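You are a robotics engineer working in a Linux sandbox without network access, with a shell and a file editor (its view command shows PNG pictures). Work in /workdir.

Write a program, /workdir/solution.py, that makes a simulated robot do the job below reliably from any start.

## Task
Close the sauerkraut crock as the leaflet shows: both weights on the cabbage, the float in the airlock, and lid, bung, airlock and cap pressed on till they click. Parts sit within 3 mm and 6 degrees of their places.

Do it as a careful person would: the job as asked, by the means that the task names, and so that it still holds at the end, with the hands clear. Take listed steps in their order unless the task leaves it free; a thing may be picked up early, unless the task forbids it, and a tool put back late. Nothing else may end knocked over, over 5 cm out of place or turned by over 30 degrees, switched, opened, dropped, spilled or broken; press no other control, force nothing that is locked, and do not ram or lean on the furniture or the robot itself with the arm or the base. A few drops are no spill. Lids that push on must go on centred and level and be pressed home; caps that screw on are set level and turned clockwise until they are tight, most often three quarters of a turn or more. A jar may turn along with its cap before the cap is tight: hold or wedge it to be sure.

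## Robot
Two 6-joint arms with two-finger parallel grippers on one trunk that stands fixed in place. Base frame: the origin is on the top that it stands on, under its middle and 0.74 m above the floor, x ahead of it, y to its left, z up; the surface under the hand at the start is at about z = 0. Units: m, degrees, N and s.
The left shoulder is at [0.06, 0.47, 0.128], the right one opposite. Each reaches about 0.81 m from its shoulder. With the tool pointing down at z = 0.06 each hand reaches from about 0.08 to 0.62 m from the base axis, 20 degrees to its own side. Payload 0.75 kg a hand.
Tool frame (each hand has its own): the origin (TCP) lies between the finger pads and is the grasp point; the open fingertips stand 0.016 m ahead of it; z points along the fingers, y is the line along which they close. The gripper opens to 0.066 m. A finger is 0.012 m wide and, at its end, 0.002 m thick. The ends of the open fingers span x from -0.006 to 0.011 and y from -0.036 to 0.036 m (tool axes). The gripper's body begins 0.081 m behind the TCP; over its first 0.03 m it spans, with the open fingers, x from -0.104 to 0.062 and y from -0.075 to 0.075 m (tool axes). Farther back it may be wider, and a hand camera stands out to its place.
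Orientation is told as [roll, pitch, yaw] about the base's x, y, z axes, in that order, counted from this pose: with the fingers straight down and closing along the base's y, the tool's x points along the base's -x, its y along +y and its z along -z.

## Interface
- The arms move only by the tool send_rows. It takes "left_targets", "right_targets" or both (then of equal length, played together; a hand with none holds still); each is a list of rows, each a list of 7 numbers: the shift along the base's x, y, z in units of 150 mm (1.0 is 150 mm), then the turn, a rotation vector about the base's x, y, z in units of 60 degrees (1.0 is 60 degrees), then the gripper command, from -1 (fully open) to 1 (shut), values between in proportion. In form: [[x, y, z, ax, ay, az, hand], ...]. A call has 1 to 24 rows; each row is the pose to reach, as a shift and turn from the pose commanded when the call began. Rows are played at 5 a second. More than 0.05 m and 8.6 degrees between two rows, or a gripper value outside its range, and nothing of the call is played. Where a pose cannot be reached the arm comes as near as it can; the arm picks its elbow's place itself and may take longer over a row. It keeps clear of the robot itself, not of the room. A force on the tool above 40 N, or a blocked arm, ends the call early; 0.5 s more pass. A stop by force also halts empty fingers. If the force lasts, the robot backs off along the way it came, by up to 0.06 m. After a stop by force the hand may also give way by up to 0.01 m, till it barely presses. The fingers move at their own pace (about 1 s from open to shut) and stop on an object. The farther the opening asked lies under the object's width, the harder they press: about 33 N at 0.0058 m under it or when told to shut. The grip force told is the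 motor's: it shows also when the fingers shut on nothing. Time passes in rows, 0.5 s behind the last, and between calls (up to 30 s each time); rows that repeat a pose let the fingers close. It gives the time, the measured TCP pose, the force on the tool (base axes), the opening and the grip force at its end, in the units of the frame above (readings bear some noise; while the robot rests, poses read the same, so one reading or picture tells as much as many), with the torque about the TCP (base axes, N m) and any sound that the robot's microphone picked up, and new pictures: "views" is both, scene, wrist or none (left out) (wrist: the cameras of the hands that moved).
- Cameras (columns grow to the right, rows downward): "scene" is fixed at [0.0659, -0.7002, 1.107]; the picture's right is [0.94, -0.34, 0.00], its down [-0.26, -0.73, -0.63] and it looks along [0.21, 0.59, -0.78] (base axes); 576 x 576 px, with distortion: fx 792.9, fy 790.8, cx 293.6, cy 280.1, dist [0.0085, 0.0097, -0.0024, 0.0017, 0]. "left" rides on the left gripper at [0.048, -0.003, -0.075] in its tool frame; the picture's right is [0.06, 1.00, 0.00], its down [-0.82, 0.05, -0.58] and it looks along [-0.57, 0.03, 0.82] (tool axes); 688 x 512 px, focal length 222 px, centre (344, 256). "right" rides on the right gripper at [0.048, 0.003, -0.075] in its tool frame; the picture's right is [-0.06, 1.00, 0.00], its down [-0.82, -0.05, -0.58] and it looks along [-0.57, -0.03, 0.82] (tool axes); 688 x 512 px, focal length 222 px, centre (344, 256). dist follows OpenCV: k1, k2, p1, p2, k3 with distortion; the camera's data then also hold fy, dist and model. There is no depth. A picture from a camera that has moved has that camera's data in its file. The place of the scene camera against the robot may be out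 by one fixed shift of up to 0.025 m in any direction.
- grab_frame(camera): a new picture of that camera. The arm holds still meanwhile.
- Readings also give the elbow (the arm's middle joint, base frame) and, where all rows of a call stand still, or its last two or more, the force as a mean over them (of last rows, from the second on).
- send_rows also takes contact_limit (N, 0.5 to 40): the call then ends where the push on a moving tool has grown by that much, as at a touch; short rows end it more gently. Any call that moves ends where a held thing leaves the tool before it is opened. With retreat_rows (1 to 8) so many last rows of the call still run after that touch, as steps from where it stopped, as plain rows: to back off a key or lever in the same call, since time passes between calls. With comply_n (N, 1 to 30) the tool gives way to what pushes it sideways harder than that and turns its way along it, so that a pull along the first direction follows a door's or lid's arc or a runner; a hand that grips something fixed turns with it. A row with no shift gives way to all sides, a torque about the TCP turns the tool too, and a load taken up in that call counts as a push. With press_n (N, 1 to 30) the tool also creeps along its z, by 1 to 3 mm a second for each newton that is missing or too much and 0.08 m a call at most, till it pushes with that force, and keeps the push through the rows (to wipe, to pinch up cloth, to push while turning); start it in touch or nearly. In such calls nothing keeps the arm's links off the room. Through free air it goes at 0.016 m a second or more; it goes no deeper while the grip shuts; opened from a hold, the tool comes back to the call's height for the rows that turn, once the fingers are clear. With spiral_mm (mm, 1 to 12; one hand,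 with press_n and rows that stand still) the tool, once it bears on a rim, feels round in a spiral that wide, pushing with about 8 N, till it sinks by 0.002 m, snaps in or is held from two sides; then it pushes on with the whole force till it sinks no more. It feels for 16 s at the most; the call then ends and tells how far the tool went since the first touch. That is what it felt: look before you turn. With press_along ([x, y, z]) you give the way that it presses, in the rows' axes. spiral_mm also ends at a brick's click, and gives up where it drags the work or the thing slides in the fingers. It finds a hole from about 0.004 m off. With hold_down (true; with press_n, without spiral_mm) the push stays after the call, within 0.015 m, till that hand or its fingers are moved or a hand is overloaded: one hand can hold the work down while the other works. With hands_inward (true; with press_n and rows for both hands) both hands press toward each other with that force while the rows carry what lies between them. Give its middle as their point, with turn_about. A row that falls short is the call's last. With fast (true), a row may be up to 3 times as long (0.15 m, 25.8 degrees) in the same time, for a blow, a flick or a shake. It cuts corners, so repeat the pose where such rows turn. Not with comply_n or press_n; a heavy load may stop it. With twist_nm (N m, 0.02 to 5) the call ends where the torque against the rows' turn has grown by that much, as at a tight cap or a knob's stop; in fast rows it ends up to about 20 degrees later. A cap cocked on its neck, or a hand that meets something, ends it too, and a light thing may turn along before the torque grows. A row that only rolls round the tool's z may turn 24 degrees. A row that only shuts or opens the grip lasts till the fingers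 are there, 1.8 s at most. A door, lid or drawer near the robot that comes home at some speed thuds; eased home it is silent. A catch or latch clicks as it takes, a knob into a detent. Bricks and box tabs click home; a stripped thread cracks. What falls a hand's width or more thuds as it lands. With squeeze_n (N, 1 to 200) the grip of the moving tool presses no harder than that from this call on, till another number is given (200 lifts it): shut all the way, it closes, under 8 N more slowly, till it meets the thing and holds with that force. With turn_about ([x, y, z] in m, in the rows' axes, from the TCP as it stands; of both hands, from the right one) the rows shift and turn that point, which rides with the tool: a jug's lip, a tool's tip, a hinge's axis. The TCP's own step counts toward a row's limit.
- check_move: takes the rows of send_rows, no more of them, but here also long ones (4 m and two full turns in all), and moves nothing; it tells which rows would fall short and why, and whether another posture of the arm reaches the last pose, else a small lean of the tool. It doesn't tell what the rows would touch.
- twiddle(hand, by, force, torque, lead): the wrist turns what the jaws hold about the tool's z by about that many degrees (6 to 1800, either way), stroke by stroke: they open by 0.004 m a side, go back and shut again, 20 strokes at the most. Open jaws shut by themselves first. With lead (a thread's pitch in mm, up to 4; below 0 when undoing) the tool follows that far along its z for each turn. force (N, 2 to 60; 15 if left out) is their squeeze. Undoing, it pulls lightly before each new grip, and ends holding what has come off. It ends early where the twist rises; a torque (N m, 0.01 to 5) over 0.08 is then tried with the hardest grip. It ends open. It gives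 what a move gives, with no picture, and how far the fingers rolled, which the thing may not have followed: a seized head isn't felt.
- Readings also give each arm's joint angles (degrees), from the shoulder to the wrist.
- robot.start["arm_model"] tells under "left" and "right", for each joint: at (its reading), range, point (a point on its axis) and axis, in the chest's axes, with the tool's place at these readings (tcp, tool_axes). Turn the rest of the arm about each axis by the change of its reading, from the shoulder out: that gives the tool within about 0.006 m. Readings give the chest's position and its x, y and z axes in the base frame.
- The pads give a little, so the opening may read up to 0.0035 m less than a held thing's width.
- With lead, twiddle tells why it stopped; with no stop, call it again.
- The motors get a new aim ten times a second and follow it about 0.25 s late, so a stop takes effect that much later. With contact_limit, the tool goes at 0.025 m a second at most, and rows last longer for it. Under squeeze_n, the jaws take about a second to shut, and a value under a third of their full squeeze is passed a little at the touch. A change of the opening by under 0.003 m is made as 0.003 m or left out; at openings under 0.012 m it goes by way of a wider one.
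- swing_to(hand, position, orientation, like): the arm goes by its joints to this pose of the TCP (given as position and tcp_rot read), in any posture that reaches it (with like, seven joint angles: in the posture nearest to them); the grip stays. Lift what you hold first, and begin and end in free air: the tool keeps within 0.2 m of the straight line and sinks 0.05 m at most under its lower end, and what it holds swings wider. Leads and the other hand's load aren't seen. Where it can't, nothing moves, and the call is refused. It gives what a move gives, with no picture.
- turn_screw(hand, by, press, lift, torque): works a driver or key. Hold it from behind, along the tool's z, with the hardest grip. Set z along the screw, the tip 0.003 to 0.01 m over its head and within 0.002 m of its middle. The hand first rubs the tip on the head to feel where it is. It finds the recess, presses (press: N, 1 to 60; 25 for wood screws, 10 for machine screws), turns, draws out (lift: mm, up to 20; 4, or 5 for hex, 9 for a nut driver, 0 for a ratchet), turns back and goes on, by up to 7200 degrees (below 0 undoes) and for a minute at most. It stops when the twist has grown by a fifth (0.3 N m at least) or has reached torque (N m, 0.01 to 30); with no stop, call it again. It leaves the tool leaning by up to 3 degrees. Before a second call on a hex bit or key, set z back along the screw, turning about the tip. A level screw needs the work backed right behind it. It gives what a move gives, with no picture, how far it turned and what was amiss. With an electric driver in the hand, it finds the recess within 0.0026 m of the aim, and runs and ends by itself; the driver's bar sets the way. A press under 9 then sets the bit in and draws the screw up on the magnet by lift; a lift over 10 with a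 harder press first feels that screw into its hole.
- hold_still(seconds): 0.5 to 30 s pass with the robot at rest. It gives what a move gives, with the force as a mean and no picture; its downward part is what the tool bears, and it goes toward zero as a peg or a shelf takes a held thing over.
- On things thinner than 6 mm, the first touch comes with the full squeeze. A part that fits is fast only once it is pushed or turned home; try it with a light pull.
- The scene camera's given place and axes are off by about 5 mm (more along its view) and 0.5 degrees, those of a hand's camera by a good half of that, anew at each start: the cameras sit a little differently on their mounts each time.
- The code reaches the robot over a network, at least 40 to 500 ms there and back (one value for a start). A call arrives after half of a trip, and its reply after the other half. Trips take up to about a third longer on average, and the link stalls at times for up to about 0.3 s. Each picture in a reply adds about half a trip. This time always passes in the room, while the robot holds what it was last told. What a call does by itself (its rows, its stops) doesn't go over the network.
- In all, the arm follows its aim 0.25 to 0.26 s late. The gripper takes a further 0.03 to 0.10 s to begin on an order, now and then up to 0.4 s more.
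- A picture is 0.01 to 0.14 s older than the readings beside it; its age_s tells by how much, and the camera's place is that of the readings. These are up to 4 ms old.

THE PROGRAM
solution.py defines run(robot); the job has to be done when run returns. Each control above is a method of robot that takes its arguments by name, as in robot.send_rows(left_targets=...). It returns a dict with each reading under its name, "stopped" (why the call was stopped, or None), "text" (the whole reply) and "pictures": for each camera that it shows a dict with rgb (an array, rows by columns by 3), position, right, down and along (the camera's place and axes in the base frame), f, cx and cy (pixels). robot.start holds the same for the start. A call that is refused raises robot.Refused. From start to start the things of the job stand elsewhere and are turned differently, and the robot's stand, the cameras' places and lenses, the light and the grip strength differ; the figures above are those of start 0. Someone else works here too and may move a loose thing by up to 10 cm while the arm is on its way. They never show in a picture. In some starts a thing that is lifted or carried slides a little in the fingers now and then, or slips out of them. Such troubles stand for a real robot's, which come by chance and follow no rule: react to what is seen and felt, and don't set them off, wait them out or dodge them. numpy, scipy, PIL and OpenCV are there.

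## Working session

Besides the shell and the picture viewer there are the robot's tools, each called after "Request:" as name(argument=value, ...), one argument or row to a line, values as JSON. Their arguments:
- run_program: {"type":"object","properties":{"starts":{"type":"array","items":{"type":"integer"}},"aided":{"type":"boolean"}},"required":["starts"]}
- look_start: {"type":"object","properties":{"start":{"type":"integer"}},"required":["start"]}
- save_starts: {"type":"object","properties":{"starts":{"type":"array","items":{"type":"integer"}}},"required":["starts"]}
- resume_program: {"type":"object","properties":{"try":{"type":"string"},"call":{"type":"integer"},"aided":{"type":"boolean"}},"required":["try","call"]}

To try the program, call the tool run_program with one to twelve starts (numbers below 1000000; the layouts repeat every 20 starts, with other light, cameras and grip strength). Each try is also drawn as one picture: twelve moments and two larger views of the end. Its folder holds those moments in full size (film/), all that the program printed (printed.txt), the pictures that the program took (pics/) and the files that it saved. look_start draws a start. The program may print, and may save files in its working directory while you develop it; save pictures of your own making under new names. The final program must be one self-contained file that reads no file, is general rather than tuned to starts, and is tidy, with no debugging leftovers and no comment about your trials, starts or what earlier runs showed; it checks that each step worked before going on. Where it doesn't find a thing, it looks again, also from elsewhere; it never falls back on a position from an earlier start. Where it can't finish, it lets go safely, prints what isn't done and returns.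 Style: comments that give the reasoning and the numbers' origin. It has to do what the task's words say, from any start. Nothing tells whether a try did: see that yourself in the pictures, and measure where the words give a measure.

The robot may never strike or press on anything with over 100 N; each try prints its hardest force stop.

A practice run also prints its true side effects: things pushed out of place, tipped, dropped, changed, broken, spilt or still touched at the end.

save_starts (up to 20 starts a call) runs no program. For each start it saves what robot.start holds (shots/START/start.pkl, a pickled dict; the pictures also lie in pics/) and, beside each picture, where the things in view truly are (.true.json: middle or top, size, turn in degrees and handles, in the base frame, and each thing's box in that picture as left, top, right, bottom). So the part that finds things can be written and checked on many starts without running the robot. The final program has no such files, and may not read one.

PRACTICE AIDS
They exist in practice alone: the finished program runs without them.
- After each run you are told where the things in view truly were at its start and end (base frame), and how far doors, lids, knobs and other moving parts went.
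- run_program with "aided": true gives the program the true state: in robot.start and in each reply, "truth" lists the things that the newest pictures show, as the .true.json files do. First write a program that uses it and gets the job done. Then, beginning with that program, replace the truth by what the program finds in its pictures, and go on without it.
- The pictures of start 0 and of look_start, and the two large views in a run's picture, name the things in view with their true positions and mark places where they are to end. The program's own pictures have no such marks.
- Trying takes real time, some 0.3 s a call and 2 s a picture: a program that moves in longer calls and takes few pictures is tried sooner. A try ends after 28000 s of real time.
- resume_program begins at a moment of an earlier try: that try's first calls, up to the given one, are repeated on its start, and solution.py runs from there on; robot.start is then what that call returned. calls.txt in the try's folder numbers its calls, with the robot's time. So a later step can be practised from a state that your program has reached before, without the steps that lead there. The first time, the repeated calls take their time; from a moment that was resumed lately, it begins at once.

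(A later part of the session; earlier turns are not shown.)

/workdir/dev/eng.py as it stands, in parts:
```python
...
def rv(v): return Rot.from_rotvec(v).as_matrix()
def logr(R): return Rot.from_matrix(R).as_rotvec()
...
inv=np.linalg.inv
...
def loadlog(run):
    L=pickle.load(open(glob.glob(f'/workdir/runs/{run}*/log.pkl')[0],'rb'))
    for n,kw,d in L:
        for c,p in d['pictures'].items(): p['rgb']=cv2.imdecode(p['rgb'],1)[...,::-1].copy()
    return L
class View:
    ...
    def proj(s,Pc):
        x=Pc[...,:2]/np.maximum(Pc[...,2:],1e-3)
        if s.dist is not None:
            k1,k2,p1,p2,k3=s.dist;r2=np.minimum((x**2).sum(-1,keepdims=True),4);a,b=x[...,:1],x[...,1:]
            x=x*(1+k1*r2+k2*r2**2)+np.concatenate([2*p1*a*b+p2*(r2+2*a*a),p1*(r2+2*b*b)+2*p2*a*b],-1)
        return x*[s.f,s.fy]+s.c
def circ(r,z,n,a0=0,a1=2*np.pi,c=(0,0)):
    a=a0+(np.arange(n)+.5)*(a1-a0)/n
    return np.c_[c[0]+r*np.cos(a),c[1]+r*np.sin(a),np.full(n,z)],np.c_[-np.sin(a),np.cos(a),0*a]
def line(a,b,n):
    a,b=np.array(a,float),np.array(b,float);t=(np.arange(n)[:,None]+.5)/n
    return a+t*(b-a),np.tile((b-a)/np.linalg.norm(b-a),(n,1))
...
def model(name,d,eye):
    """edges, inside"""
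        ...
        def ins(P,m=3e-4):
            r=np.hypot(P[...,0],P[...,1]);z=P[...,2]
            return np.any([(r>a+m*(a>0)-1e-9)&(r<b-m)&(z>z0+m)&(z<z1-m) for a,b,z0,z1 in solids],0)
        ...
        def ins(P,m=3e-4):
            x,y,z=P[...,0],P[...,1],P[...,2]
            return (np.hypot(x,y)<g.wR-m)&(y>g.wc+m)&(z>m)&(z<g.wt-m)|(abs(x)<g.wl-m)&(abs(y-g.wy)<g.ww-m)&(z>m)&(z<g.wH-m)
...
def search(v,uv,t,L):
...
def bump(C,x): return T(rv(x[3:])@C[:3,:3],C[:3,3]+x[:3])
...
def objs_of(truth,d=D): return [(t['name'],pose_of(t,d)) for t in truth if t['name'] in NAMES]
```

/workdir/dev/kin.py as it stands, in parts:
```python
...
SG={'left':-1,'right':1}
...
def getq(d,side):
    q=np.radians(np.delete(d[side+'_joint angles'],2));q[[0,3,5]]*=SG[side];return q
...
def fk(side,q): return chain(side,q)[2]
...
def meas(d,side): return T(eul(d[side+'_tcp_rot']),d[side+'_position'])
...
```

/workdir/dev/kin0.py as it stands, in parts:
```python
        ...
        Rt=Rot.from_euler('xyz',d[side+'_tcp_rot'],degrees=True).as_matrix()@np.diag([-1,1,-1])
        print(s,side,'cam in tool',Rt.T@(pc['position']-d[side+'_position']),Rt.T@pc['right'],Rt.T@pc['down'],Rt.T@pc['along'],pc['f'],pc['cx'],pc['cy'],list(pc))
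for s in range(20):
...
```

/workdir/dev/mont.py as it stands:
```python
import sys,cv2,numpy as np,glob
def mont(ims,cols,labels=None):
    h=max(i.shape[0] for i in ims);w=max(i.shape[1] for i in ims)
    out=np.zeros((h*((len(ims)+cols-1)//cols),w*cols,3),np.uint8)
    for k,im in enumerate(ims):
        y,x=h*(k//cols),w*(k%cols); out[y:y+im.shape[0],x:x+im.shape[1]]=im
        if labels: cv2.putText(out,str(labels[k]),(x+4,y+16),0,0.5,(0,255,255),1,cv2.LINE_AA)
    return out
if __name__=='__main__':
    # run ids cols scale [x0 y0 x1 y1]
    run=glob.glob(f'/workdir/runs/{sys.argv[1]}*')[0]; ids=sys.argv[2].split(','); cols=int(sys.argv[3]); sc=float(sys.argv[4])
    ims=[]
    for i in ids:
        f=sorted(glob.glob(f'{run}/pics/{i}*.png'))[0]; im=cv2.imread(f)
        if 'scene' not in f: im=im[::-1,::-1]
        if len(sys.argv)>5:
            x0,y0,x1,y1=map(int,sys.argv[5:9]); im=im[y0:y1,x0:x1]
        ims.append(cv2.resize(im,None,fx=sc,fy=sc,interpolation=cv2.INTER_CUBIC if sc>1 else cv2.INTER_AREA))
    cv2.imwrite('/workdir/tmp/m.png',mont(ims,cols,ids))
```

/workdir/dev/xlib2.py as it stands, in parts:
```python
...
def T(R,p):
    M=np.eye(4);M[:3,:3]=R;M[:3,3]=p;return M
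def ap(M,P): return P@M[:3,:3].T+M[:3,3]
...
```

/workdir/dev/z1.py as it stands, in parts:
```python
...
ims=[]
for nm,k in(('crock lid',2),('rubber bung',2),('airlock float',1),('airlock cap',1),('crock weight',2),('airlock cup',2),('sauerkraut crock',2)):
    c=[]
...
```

View /workdir/tmp/m.png

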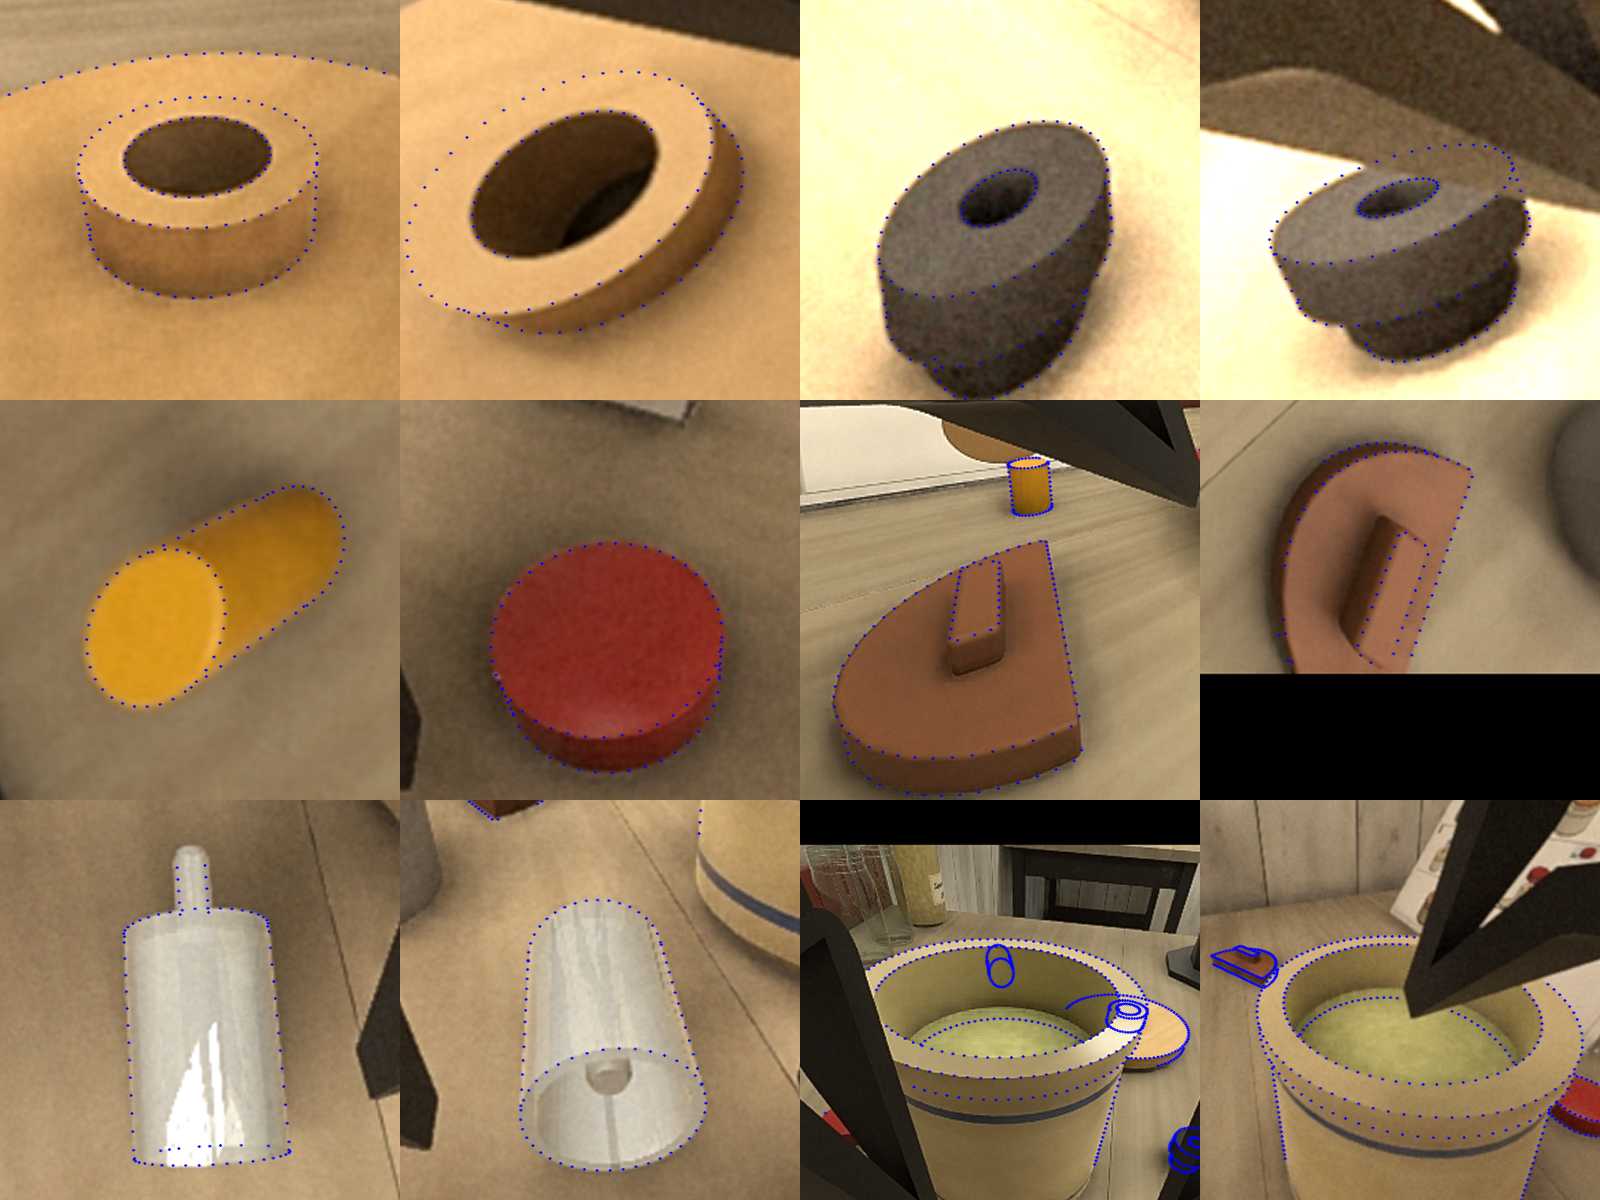

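```bash
cd /workdir/dev; cat > z2.py <<'EOF'
from kin import *
from mont import mont
from scipy.ndimage import maximum_filter
V,d=pickle.load(open('/workdir/tmp/c2.pkl','rb'))
d.update(cz=.094,us=.0045)
VV=[(w,View(w['pic'])) for w in V if w['med']<.4]
def scan(nm,r0,z0,R=.003,st=.0002,zmax=.3):
    rs=r0+np.arange(-R,R+1e-9,st);zs=z0+np.arange(-R,R+1e-9,st);acc=np.zeros((len(zs),len(rs)));N=0
    for w,v in VV:
        if not hasattr(v,'g'):
            b=cv2.GaussianBlur(v.img,(0,0),.5);v.g=(cv2.Sobel(b,-1,1,0)/8,cv2.Sobel(b,-1,0,1)/8)
        C=bump(w['C'],w['dx']);objs=objs_of(w['truth'],d)
        for n,p in objs:
            if n!=nm: continue
            eye=ap(inv(p),C[:3,3]);ins=model(n,d,eye)[1];P,Tn=circ(r0,z0,60)
            if np.linalg.norm(eye-[0,0,z0])>zmax: continue
            ray=eye-P;ray/=np.linalg.norm(ray,axis=1)[:,None];S=P[:,None]+ray[:,None]*np.arange(.003,.2,.002)[:,None]
            ok=~ins(S,.0008).any(1);M=inv(C)@p;Pc=ap(M,P);uv=v.proj(Pc)
            ok&=(Pc[:,2]>.03)&(uv>8).all(1)&(uv<[680,504]).all(1)
            if 'bung' not in n: ok[ok]&=v.dark[uv[ok,1].astype(int),uv[ok,0].astype(int)]==0
            if ok.sum()<3: continue
            t=v.proj(ap(M,P+1e-4*Tn))-uv;t=t[ok]/np.linalg.norm(t[ok],axis=1)[:,None]
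            U=P[ok,:2]/r0;G=np.zeros((len(zs),len(rs),ok.sum(),3));G[...,:2]=rs[None,:,None,None]*U;G[...,2]=zs[:,None,None]
            q=v.proj(ap(M,G)).reshape(-1,ok.sum(),2).astype(np.float32)
            gx,gy=[cv2.remap(g,q[...,0],q[...,1],cv2.INTER_CUBIC) for g in v.g]
            m=np.linalg.norm(gx*-t[:,1:]+gy*t[:,:1],axis=2);m/=m.max(0)+4
            acc+=(m**2).sum(1).reshape(acc.shape);N+=ok.sum()
    acc/=N;pk=np.argwhere((acc==maximum_filter(acc,5)));pk=sorted(pk,key=lambda k:-acc[tuple(k)])[:3]
    print(nm,r0,z0,N,[(round(float(rs[j])*1e3,1),round(float(zs[i])*1e3,1),round(float(acc[i,j]),2)) for i,j in pk],flush=True)
for r,z in((.078,.135),(.064,.135),(.078,.124),(.064,.095),(.0745,.112),(.0745,.107),(.0745,.102),(.074,.018),(.074,.013),(.074,.008),(.072,.001)): scan('sauerkraut crock',r,z)
for r,z in((.078,.02),(.078,.008),(.023,.036),(.014,.036),(.023,.02)): scan('crock lid',r,z)
for r,z in((.018,.026),(.018,.014),(.006,.026),(.012,.0)): scan('rubber bung',r,z,zmax=.25)
for r,z in((.011,.036),(.0115,0)): scan('airlock float',r,z)
for r,z in((.0215,.016),(.022,0)): scan('airlock cap',r,z)
for r,z in((.0185,.077),(.0185,.022),(.004,0)): scan('airlock cup',r,z,zmax=.2)
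EOF
time python3 z2.py
```

```text
sauerkraut crock 0.078 0.135 3310 [(78.0, 135.2, 0.63), (75.0, 132.0, 0.1)]
sauerkraut crock 0.064 0.135 3497 [(63.8, 135.2, 0.67)]
sauerkraut crock 0.078 0.124 1432 [(78.0, 124.6, 0.23), (81.0, 121.0, 0.14), (75.0, 127.0, 0.1)]
sauerkraut crock 0.064 0.095 1253 [(64.2, 98.0, 0.53), (61.0, 94.4, 0.07)]
sauerkraut crock 0.0745 0.112 792 [(74.7, 109.0, 0.47), (74.1, 112.8, 0.45), (76.7, 113.8, 0.24)]
sauerkraut crock 0.0745 0.107 918 [(74.1, 108.2, 0.5), (72.7, 110.0, 0.24), (77.5, 104.8, 0.03)]
sauerkraut crock 0.0745 0.102 997 [(71.5, 105.0, 0.37), (74.7, 99.0, 0.06), (77.5, 100.0, 0.04)]
sauerkraut crock 0.074 0.018 421 [(74.2, 18.2, 0.5), (73.0, 21.0, 0.37), (75.6, 15.0, 0.15)]
sauerkraut crock 0.074 0.013 430 [(74.8, 10.0, 0.33), (73.0, 16.0, 0.33), (71.0, 16.0, 0.24)]
sauerkraut crock 0.074 0.008 336 [(74.0, 8.0, 0.5), (71.0, 11.0, 0.2), (76.4, 5.0, 0.05)]
sauerkraut crock 0.072 0.001 75 [(70.8, 4.0, 0.46), (72.6, 0.2, 0.14), (73.8, 1.2, 0.14)]
crock lid 0.078 0.02 572 [(78.0, 20.2, 0.72)]
crock lid 0.078 0.008 128 [(77.8, 7.6, 0.35), (78.0, 11.0, 0.32), (81.0, 9.0, 0.02)]
crock lid 0.023 0.036 614 [(23.0, 36.0, 0.56), (20.0, 33.0, 0.05)]
crock lid 0.014 0.036 378 [(14.0, 36.2, 0.82)]
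crock lid 0.023 0.02 294 [(23.0, 20.2, 0.36), (21.2, 23.0, 0.14), (20.0, 23.0, 0.12)]
rubber bung 0.018 0.026 907 [(17.4, 25.8, 0.52)]
rubber bung 0.018 0.014 491 [(18.0, 14.2, 0.47), (21.0, 11.0, 0.08), (15.8, 17.0, 0.02)]
rubber bung 0.006 0.026 925 [(6.0, 26.0, 0.56)]
rubber bung 0.012 0.0 280 [(12.2, 0.4, 0.48), (15.0, -2.4, 0.15), (9.0, 3.0, 0.01)]
airlock float 0.011 0.036 676 [(11.4, 35.0, 0.63)]
airlock float 0.0115 0 391 [(11.3, 0.4, 0.47), (14.5, -2.6, 0.05)]
airlock cap 0.0215 0.016 147 [(21.7, 15.0, 0.58)]
airlock cap 0.022 0 46 [(21.8, 1.2, 0.51), (19.0, 3.0, 0.09)]
airlock cup 0.0185 0.077 110 [(18.5, 77.0, 0.39), (15.7, 77.2, 0.28), (16.9, 78.4, 0.2)]
airlock cup 0.0185 0.022 72 [(18.5, 22.2, 0.45), (15.9, 21.0, 0.21), (21.3, 23.2, 0.14)]
airlock cup 0.004 0 38 [(3.2, 0.2, 0.61), (1.0, -1.0, 0.58), (4.8, 3.0, 0.4)]
real	0m7.340s
user	0m6.099s
sys	0m1.361s
```

```bash
cd /workdir/dev; cat > k1.py <<'EOF'
from kin import *
V,d=pickle.load(open('/workdir/tmp/c2.pkl','rb'))
np.set_printoptions(precision=2,linewidth=200,formatter={'float':lambda x:'%6.2f'%x})
for side in SG:
    A=np.array([np.r_[(M:=inv(meas(w['last'],side))@View(w['pic']).pose)[:3,3]*1e3,np.degrees(logr(M[:3,:3]))] for w in V if w['run']=='004' and w['side']==side])
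    print(side,'cam in tool',A.mean(0),A.std(0))
    A=np.array([np.r_[(M:=inv(fk(side,getq(w['last'],side)))@View(w['pic']).pose)[:3,3]*1e3,np.degrees(logr(M[:3,:3]))] for w in V if w['run']=='004' and w['side']==side])
    print(side,'cam in fk',A.mean(0),A.std(0))
    A=np.array([np.r_[(meas(w['last'],side)-fk(side,getq(w['last'],side)))[:3,3]*1e3] for w in V if w['run']=='004' and w['side']==side])
    print(side,'pos - fk',A.mean(0),A.std(0))
rng=np.random.default_rng(0);S={}
def feat(c): l=np.log(c+4);return np.c_[l[:,0]-l[:,1],l[:,1]-l[:,2],l.mean(1)]
tabs=[]
for w in V:
    if w['med']>.45: continue
    v=View(w['pic']);C=w['C'];objs=objs_of(w['truth'],d);b=cv2.GaussianBlur(v.img,(0,0),1)
    yy,xx=np.mgrid[2:512:4,2:688:4];uv=np.c_[xx.ravel(),yy.ravel()];ray=np.c_[(uv-v.c)/v.f,np.ones(len(uv))]@C[:3,:3].T
    t=-C[2,3]/np.minimum(ray[:,2],-1e-3);G=C[:3,3]+ray*t[:,None];col=b[uv[:,1],uv[:,0]]
    ok=(G[:,0]>.03)&(G[:,0]<.5)&(abs(G[:,1])<.45)&(col.max(1)>70)
    lab=np.full(len(uv),-1);hz=np.zeros(len(uv));hr=np.zeros(len(uv));best=np.full(len(uv),9.)
    for k,(n,p) in enumerate(objs):
        c=ap(p,np.array([0,0,.05]));dn=ray/np.linalg.norm(ray,axis=1)[:,None];s=(c-C[:3,3])@dn.T
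        near=np.flatnonzero(np.linalg.norm(C[:3,3]+dn*s[:,None]-c,axis=1)<(.12 if 'crock' in n else .06))
        ss=s[near,None]+np.arange(-.12,.12,.002);P=ap(inv(p),C[:3,3]+dn[near,None]*ss[...,None]);I=model(n,d,np.ones(3))[1](P,.0012)&(ss>0)
        h=I.any(1);j=I.argmax(1);i=np.arange(len(near));h&=ss[i,j]<best[near];lab[near[h]]=k;best[near[h]]=ss[i,j][h];hz[near[h]]=P[i,j,2][h];hr[near[h]]=np.hypot(P[i,j,0],P[i,j,1])[h]
    if (ok&(lab<0)).sum()<300: continue
    F=feat(col);ref=np.median(F[ok&(lab<0)],0);tabs.append((w['run'],w['side'],ref));F-=ref
    free=(uv[:,1]<200)|((abs(uv[:,0]-344)<65)&(uv[:,1]<430))
    S.setdefault('table',[]).append(F[ok&(lab<0)&free][::10])
    for k,(n,p) in enumerate(objs):
        m=(lab==k)&free
        if n=='sauerkraut crock':
            S.setdefault('cabbage',[]).append(F[m&(hr<.058)&(hz<.1)][::3]);S.setdefault('rim',[]).append(F[m&(hz>.131)][::2]);S.setdefault('wall',[]).append(F[m&(hz<.1)&(hr>.07)][::3]);S.setdefault('inwall',[]).append(F[m&(hz>.1)&(hz<.13)&(hr<.068)][::3])
        else: S.setdefault(n,[]).append(F[m])
for n,f in S.items():
    f=np.vstack(f);print(n.ljust(14),len(f),*[np.percentile(f[:,k],[3,15,50,85,97]) for k in range(3)])
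A=np.array([t[2] for t in tabs if t[0]=='004' and t[1]=='left']);print(A.mean(0),A.std(0))
A=np.array([t[2] for t in tabs if t[0][0]=='s']);print(A.mean(0),A.std(0),A.min(0),A.max(0))
import colorsys
im=np.zeros((560,900,3),np.uint8)
cols={'table':(255,255,255),'cabbage':(0,255,0),'rim':(200,255,200),'wall':(120,160,160),'inwall':(0,128,128),'crock lid':(0,170,255),'crock weight':(40,70,160),'rubber bung':(255,0,0),'airlock float':(0,255,255),'airlock cap':(0,0,255),'airlock cup':(255,255,0)}
for n,f in S.items():
    f=np.vstack(f);f=f[rng.permutation(len(f))[:1500]]
    for a,b,l in f: cv2.circle(im,(int(200+a*400),int(400-b*250)),1,cols[n],-1)
for a in np.arange(-.4,1.7,.2): cv2.putText(im,'%.1f'%a,(int(190+a*400),550),0,.4,(255,255,255));cv2.putText(im,'%.1f'%a,(2,int(404-a*250)),0,.4,(255,255,255))
cv2.imwrite('/workdir/tmp/m.png',im)
EOF
time python3 k1.py
```

```text
left cam in tool [ 47.25  -3.07 -74.94 -28.11 -26.44  83.62] [  0.42   0.52   0.34   0.13   0.11   0.14]
left cam in fk [ 47.22  -3.15 -74.98 -28.13 -26.48  83.57] [  0.49   0.55   0.43   0.14   0.11   0.13]
left pos - fk [ -0.03  -0.09   0.08] [  0.28   0.23   0.34]
right cam in tool [ 47.46   2.89 -75.23 -26.92 -28.58  90.19] [  0.48   0.43   0.37   0.13   0.14   0.14]
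right cam in fk [ 47.40   2.87 -75.25 -26.94 -28.63  90.23] [  0.46   0.48   0.44   0.14   0.13   0.15]
right pos - fk [  0.08   0.06   0.10] [  0.21   0.22   0.34]
table          63174 [ -0.02  -0.01   0.00   0.01   0.04] [ -0.03  -0.01   0.00   0.02   0.04] [ -0.47  -0.15  -0.00   0.09   0.17]
cabbage        9282 [ -0.11  -0.11  -0.10  -0.09  -0.04] [  0.00   0.08   0.18   0.22   0.24] [ -0.26  -0.05   0.15   0.29   0.38]
rim            11265 [ -0.08  -0.02  -0.01   0.00   0.03] [ -0.10   0.02   0.05   0.08   0.17] [ -0.16   0.08   0.28   0.36   0.51]
wall           11180 [  0.00   0.02   0.04   0.07   0.08] [ -0.01   0.07   0.12   0.16   0.19] [ -0.73  -0.43  -0.20  -0.01   0.09]
inwall         4553 [ -0.04  -0.02  -0.00   0.01   0.02] [  0.09   0.18   0.24   0.33   0.36] [ -0.64  -0.46  -0.26  -0.07   0.20]
crock weight   30750 [  0.22   0.25   0.30   0.32   0.36] [  0.02   0.07   0.14   0.19   0.25] [ -1.17  -0.80  -0.50  -0.32  -0.12]
airlock float  1912 [  0.17   0.19   0.22   0.27   0.29] [  0.62   0.79   1.02   1.20   1.30] [ -0.91  -0.75  -0.37  -0.12   0.02]
crock lid      53797 [  0.06   0.08   0.09   0.11   0.19] [  0.12   0.14   0.18   0.22   0.33] [ -0.59  -0.02   0.16   0.26   0.34]
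rubber bung    4031 [ -0.07  -0.06  -0.05   0.00   0.05] [ -0.17  -0.16  -0.14  -0.06   0.05] [ -2.22  -1.59  -0.97  -0.78  -0.68]
airlock cup    414 [ -0.14  -0.13  -0.12  -0.08  -0.06] [ -0.24  -0.21  -0.19  -0.12  -0.08] [ -0.12  -0.01   0.18   0.29   0.46]
airlock cap    1708 [  0.47   0.68   0.86   0.96   1.02] [ -0.14  -0.10  -0.03   0.08   0.20] [ -1.58  -1.12  -0.61  -0.42  -0.24]
[  0.12   0.28   4.85] [  0.00   0.00   0.06]
[  0.11   0.24   4.88] [  0.10   0.06   0.10] [ -0.47  -0.03   4.70] [  0.20   0.32   5.05]
real	0m13.483s
user	0m12.524s
sys	0m0.984s
```

View /workdir/tmp/m.png

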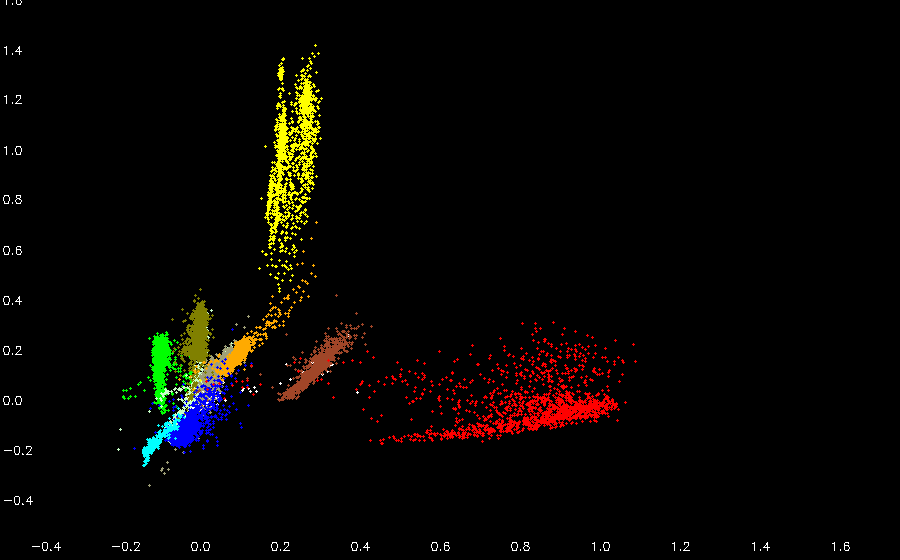

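```bash
cd /workdir/dev; cat > f1.py <<'EOF'
from kin import *
from mont import mont
V,d=pickle.load(open('/workdir/tmp/c2.pkl','rb'))
np.set_printoptions(precision=3,linewidth=200)
K={}
for side in SG:
    A=np.array([np.r_[(M:=inv(meas(w['last'],side))@View(w['pic']).pose)[:3,3],logr(M[:3,:3])] for w in V if w['run'][0]=='s' and w['side']==side])
    print(side,A.mean(0)*1e3,A.std(0)*1e3);m=A.mean(0);K[side]=T(rv(m[3:]),m[:3]);print(K[side].round(4).tolist())
mount={'left':([1.3,.84,2.1],[-.08,-.02,-.23]),'right':([-.86,-2.8,-2.45],[.04,-.06,.09])}
L=loadlog('004');W=[]
for i,(n,kw,d) in enumerate(L[:36]):
    if 'left_position' in d: last=d
    if n=='grab_frame' and kw['camera']!='scene':
        s=kw['camera'];C=bump(K[s],np.r_[np.array(mount[s][0])*1e-3,np.radians(mount[s][1])])
        W.append((View(d['pictures'][s]),C,last[s+'_finger_gap'],s))
def lines(p,g):
    E=[]
    for s in(-1,1):
        f=lambda x,y,z:[x,s*(g/2+y),z]
        E+=[line(f(p[0],p[1],.013),f(p[2],p[3],-.03),16),line(f(p[4],p[5],.013),f(p[6],p[7],-.02),16),line(f(-.001,p[9],p[8]),f(.005,p[9],p[8]),3)]
    return np.vstack([e[0] for e in E]),np.vstack([e[1] for e in E])
p=np.array([-.005,0,-.018,.003,.009,.003,.019,.012,.016,0])
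for Lr in(25,15,8,4,3,2):
    m=[]
    for v,C,g,s in W:
        if g<.02: continue
        P,Tn=lines(p,g);uv=v.proj(ap(inv(C),P));t=v.proj(ap(inv(C),P+1e-4*Tn))-uv;t/=np.linalg.norm(t,axis=1)[:,None]
        e,n,gr=search(v,uv,t,Lr);ok=gr>12;m.append((v,C,g,e,n,ok))
    f=lambda p:np.concatenate([((v.proj(ap(inv(C),lines(p,g)[0]))-e)*n).sum(1)[ok] for v,C,g,e,n,ok in m])
    s=least_squares(f,p,loss='cauchy',f_scale=Lr/5,x_scale=.001);p=s.x;print(Lr,p*1e3,np.median(abs(s.fun)),len(s.fun))
ims=[]
for k in(0,1,4,11):
    v,C,g,s=W[k];im=cv2.resize(cv2.convertScaleAbs(v.rgb[...,::-1],alpha=2.2),None,fx=1.3,fy=1.3,interpolation=cv2.INTER_CUBIC)
    for u in v.proj(ap(inv(C),lines(p,g)[0])): cv2.circle(im,tuple((((u+.5)*1.3-.5)*16).astype(int).tolist()),20,(0,0,255),-1,cv2.LINE_AA,4)
    for sg in(-1,1):
        H=np.array([[-.0045,-.0005,.0165],[.009,-.0005,.0165],[.009,.0025,.0165],[-.0045,.0025,.0165],[-.03,.004,-.055],[.03,.004,-.055],[.03,.026,-.055],[-.03,.026,-.055]]);H[:,1]=sg*(H[:,1]+g/2)
        u=v.proj(ap(inv(C),H))*1.3;cv2.polylines(im,[cv2.convexHull(u.astype(np.int32))],True,(255,0,0))
    ims.append(im[::-1,::-1][:480])
cv2.imwrite('/workdir/tmp/m.png',mont(ims,2))
EOF
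time python3 f1.py
```

```text
left [  47.584   -2.87   -74.96  -490.116 -461.618 1459.268] [0.51  0.434 0.149 0.992 0.941 1.095]
[[0.0601, -0.8166, -0.574, 0.0476], [0.9982, 0.0492, 0.0345, -0.0029], [0.0001, -0.575, 0.8181, -0.075], [0.0, 0.0, 0.0, 1.0]]
right [  47.581    2.847  -75.264 -469.342 -498.016 1574.466] [0.318 0.29  0.157 1.095 0.946 1.045]
[[-0.0598, -0.8165, -0.5742, 0.0476], [0.9982, -0.049, -0.0343, 0.0028], [-0.0002, -0.5752, 0.818, -0.0753], [0.0, 0.0, 0.0, 1.0]]
25 [ -6.916   2.041 -15.45    3.036   6.675  12.928  15.953  19.699  17.875   0.443] 1.8275226731677972 766
15 [ -6.067   1.776 -20.94    5.764   6.024  12.784  15.189  20.691  19.117   0.785] 1.9086126537279728 768
8 [ -8.942   2.981 -23.985   7.174   6.173  12.47   14.537  22.703  22.878   1.719] 1.7059604627256624 759
4 [-12.301   4.525 -25.516   8.02    6.698  11.19   14.296  23.599  24.678   2.148] 1.3693924491133287 704
3 [-13.163   4.927 -25.931   8.156   6.896  10.815  14.215  23.864  25.254   2.303] 1.0769457904737303 567
2 [-12.862   4.865 -25.713   8.067   7.051  10.488  14.129  24.074  25.149   2.28 ] 0.9241022017116398 493
real	0m2.892s
user	0m2.801s
sys	0m0.272s
```

View /workdir/tmp/m.png

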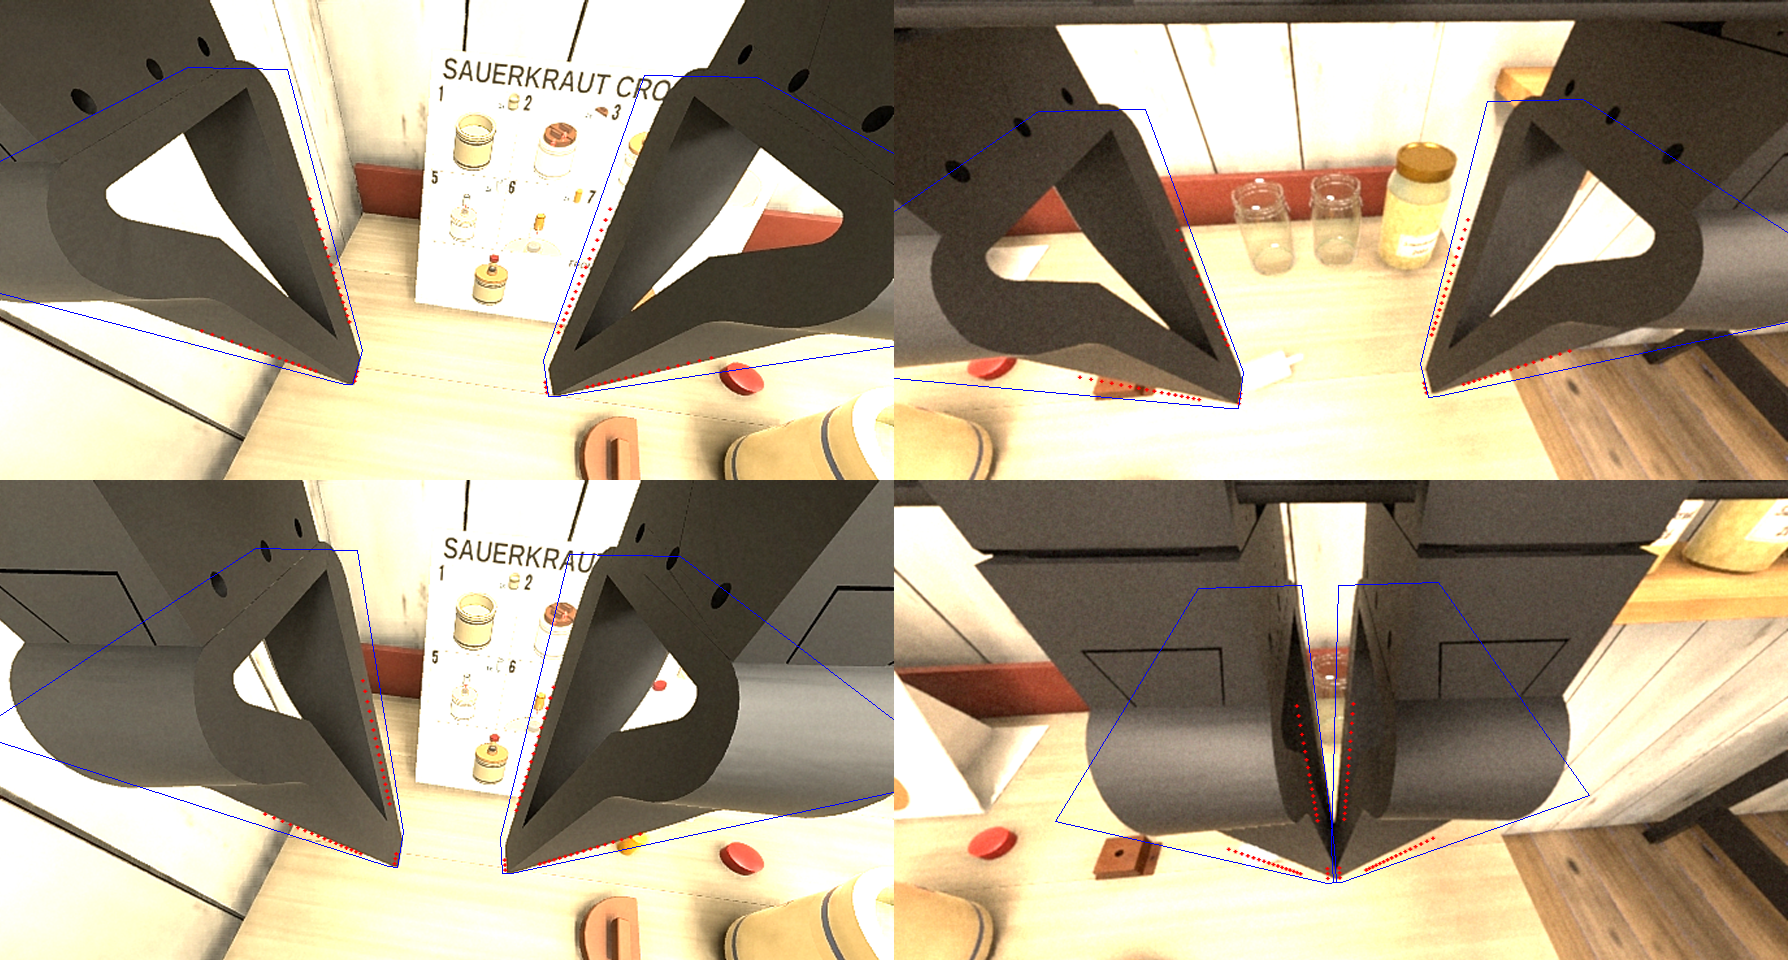

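```bash
cd /workdir/dev; cat > f2.py <<'EOF'
from kin import *
from mont import mont
np.set_printoptions(precision=2,linewidth=200)
def orth(R): u,_,vt=np.linalg.svd(R);return u@vt
K={'left':T(orth(np.array([[0.0601,-0.8166,-0.574],[0.9982,0.0492,0.0345],[0.0001,-0.575,0.8181]])),[.0476,-.0029,-.0751]),'right':T(orth(np.array([[-0.0598,-0.8165,-0.5742],[0.9982,-0.049,-0.0343],[-0.0002,-0.5752,0.818]])),[.0476,.0029,-.0751])}
mount={'left':([1.3,.84,2.1],[-.08,-.02,-.23]),'right':([-.86,-2.8,-2.45],[.04,-.06,.09])}
L=loadlog('004');W=[]
for i,(n,kw,d) in enumerate(L[:36]):
    if 'left_position' in d: last=d
    if n=='grab_frame' and kw['camera']!='scene':
        s=kw['camera'];C=bump(K[s],np.r_[np.array(mount[s][0])*1e-3,np.radians(mount[s][1])])
        W.append((View(d['pictures'][s]),C,last[s+'_finger_gap'],s))
def lines(p,g,s):
    f=lambda x,y,z:[x,s*(g/2+y),z]
    E=[line(f(p[0],p[1],.012),f(p[2],p[3],-.035),16),line(f(p[4],p[5],.012),f(p[6],p[7],-.015),16),line(f(-.003,p[9],p[8]),f(.003,p[9],p[8]),3)]
    return np.vstack([e[0] for e in E]),np.vstack([e[1] for e in E])
def darkedge(v,uv,t,L):
    n=np.c_[-t[:,1],t[:,0]];s=np.arange(-L-3,L+3.01,.5);q=(uv[:,None]+s[:,None]*n[:,None]).astype(np.float32)
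    pr=cv2.remap(v.img.max(2),q[...,0],q[...,1],cv2.INTER_LINEAR);g=abs(gaussian_filter1d(np.minimum(pr,400),1.2,axis=1,order=1))*2
    k=(g*(abs(s)<=L))[:,1:-1].argmax(1)+1;i=np.arange(len(k));a,b,c=g[i,k-1],g[i,k],g[i,k+1]
    return uv+(s[k]+np.clip(.25*(a-c)/np.minimum(a-2*b+c,-1e-6),-.5,.5))[:,None]*n,n,b
for side in SG:
  for sg in(-1,1):
    p=np.array([-.006,.001,-.02,.005,.006,.003,.016,.014,.016,0]);p0=p.copy()
    for Lr in(20,15,8,4,3,2):
        m=[]
        for v,C,g,s in W:
            if g<.02 or s!=side: continue
            P,Tn=lines(p,g,sg);uv=v.proj(ap(inv(C),P));t=v.proj(ap(inv(C),P+1e-4*Tn))-uv;t/=np.linalg.norm(t,axis=1)[:,None]
            e,n,gr=darkedge(v,uv,t,Lr);ok=gr>20;m.append((v,C,g,e,n,ok))
        f=lambda p:np.concatenate([((v.proj(ap(inv(C),lines(p,g,sg)[0]))-e)*n).sum(1)[ok] for v,C,g,e,n,ok in m]+[(p-p0)/.02])
        s=least_squares(f,p,loss='cauchy',f_scale=Lr/5,x_scale=.001);p=s.x
    print(side,sg,p*1e3,np.median(abs(s.fun)),len(s.fun))
ims=[]
for k in(0,1,4,5):
    v,C,g,s=W[k];im=cv2.convertScaleAbs(v.rgb[...,::-1],alpha=1.6)
    ims.append(cv2.resize(im[::-1,::-1][235:325,230:460],None,fx=3.5,fy=3.5,interpolation=cv2.INTER_CUBIC))
cv2.imwrite('/workdir/tmp/m.png',mont(ims,2))
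EOF
time python3 f2.py
```

```text
left -1 [ -2.75   1.55 -19.81   6.21   9.52   5.72  14.7   17.96  16.27   1.1 ] 0.08929676363655305 184
left 1 [ -1.99  -0.86 -18.78   3.96  10.66   0.56  15.89  13.19  16.58  -1.07] 0.07760917652960542 168
right -1 [ -2.86   1.18 -20.13   6.28   9.38   2.89  14.84  14.95  15.89   0.88] 0.06413223845149883 213
right 1 [ -3.32  -0.47 -20.67   4.04   9.92   9.15   7.3   12.67  16.27  -0.78] 0.05497942700165784 131
real	0m4.033s
user	0m4.023s
sys	0m0.160s
```

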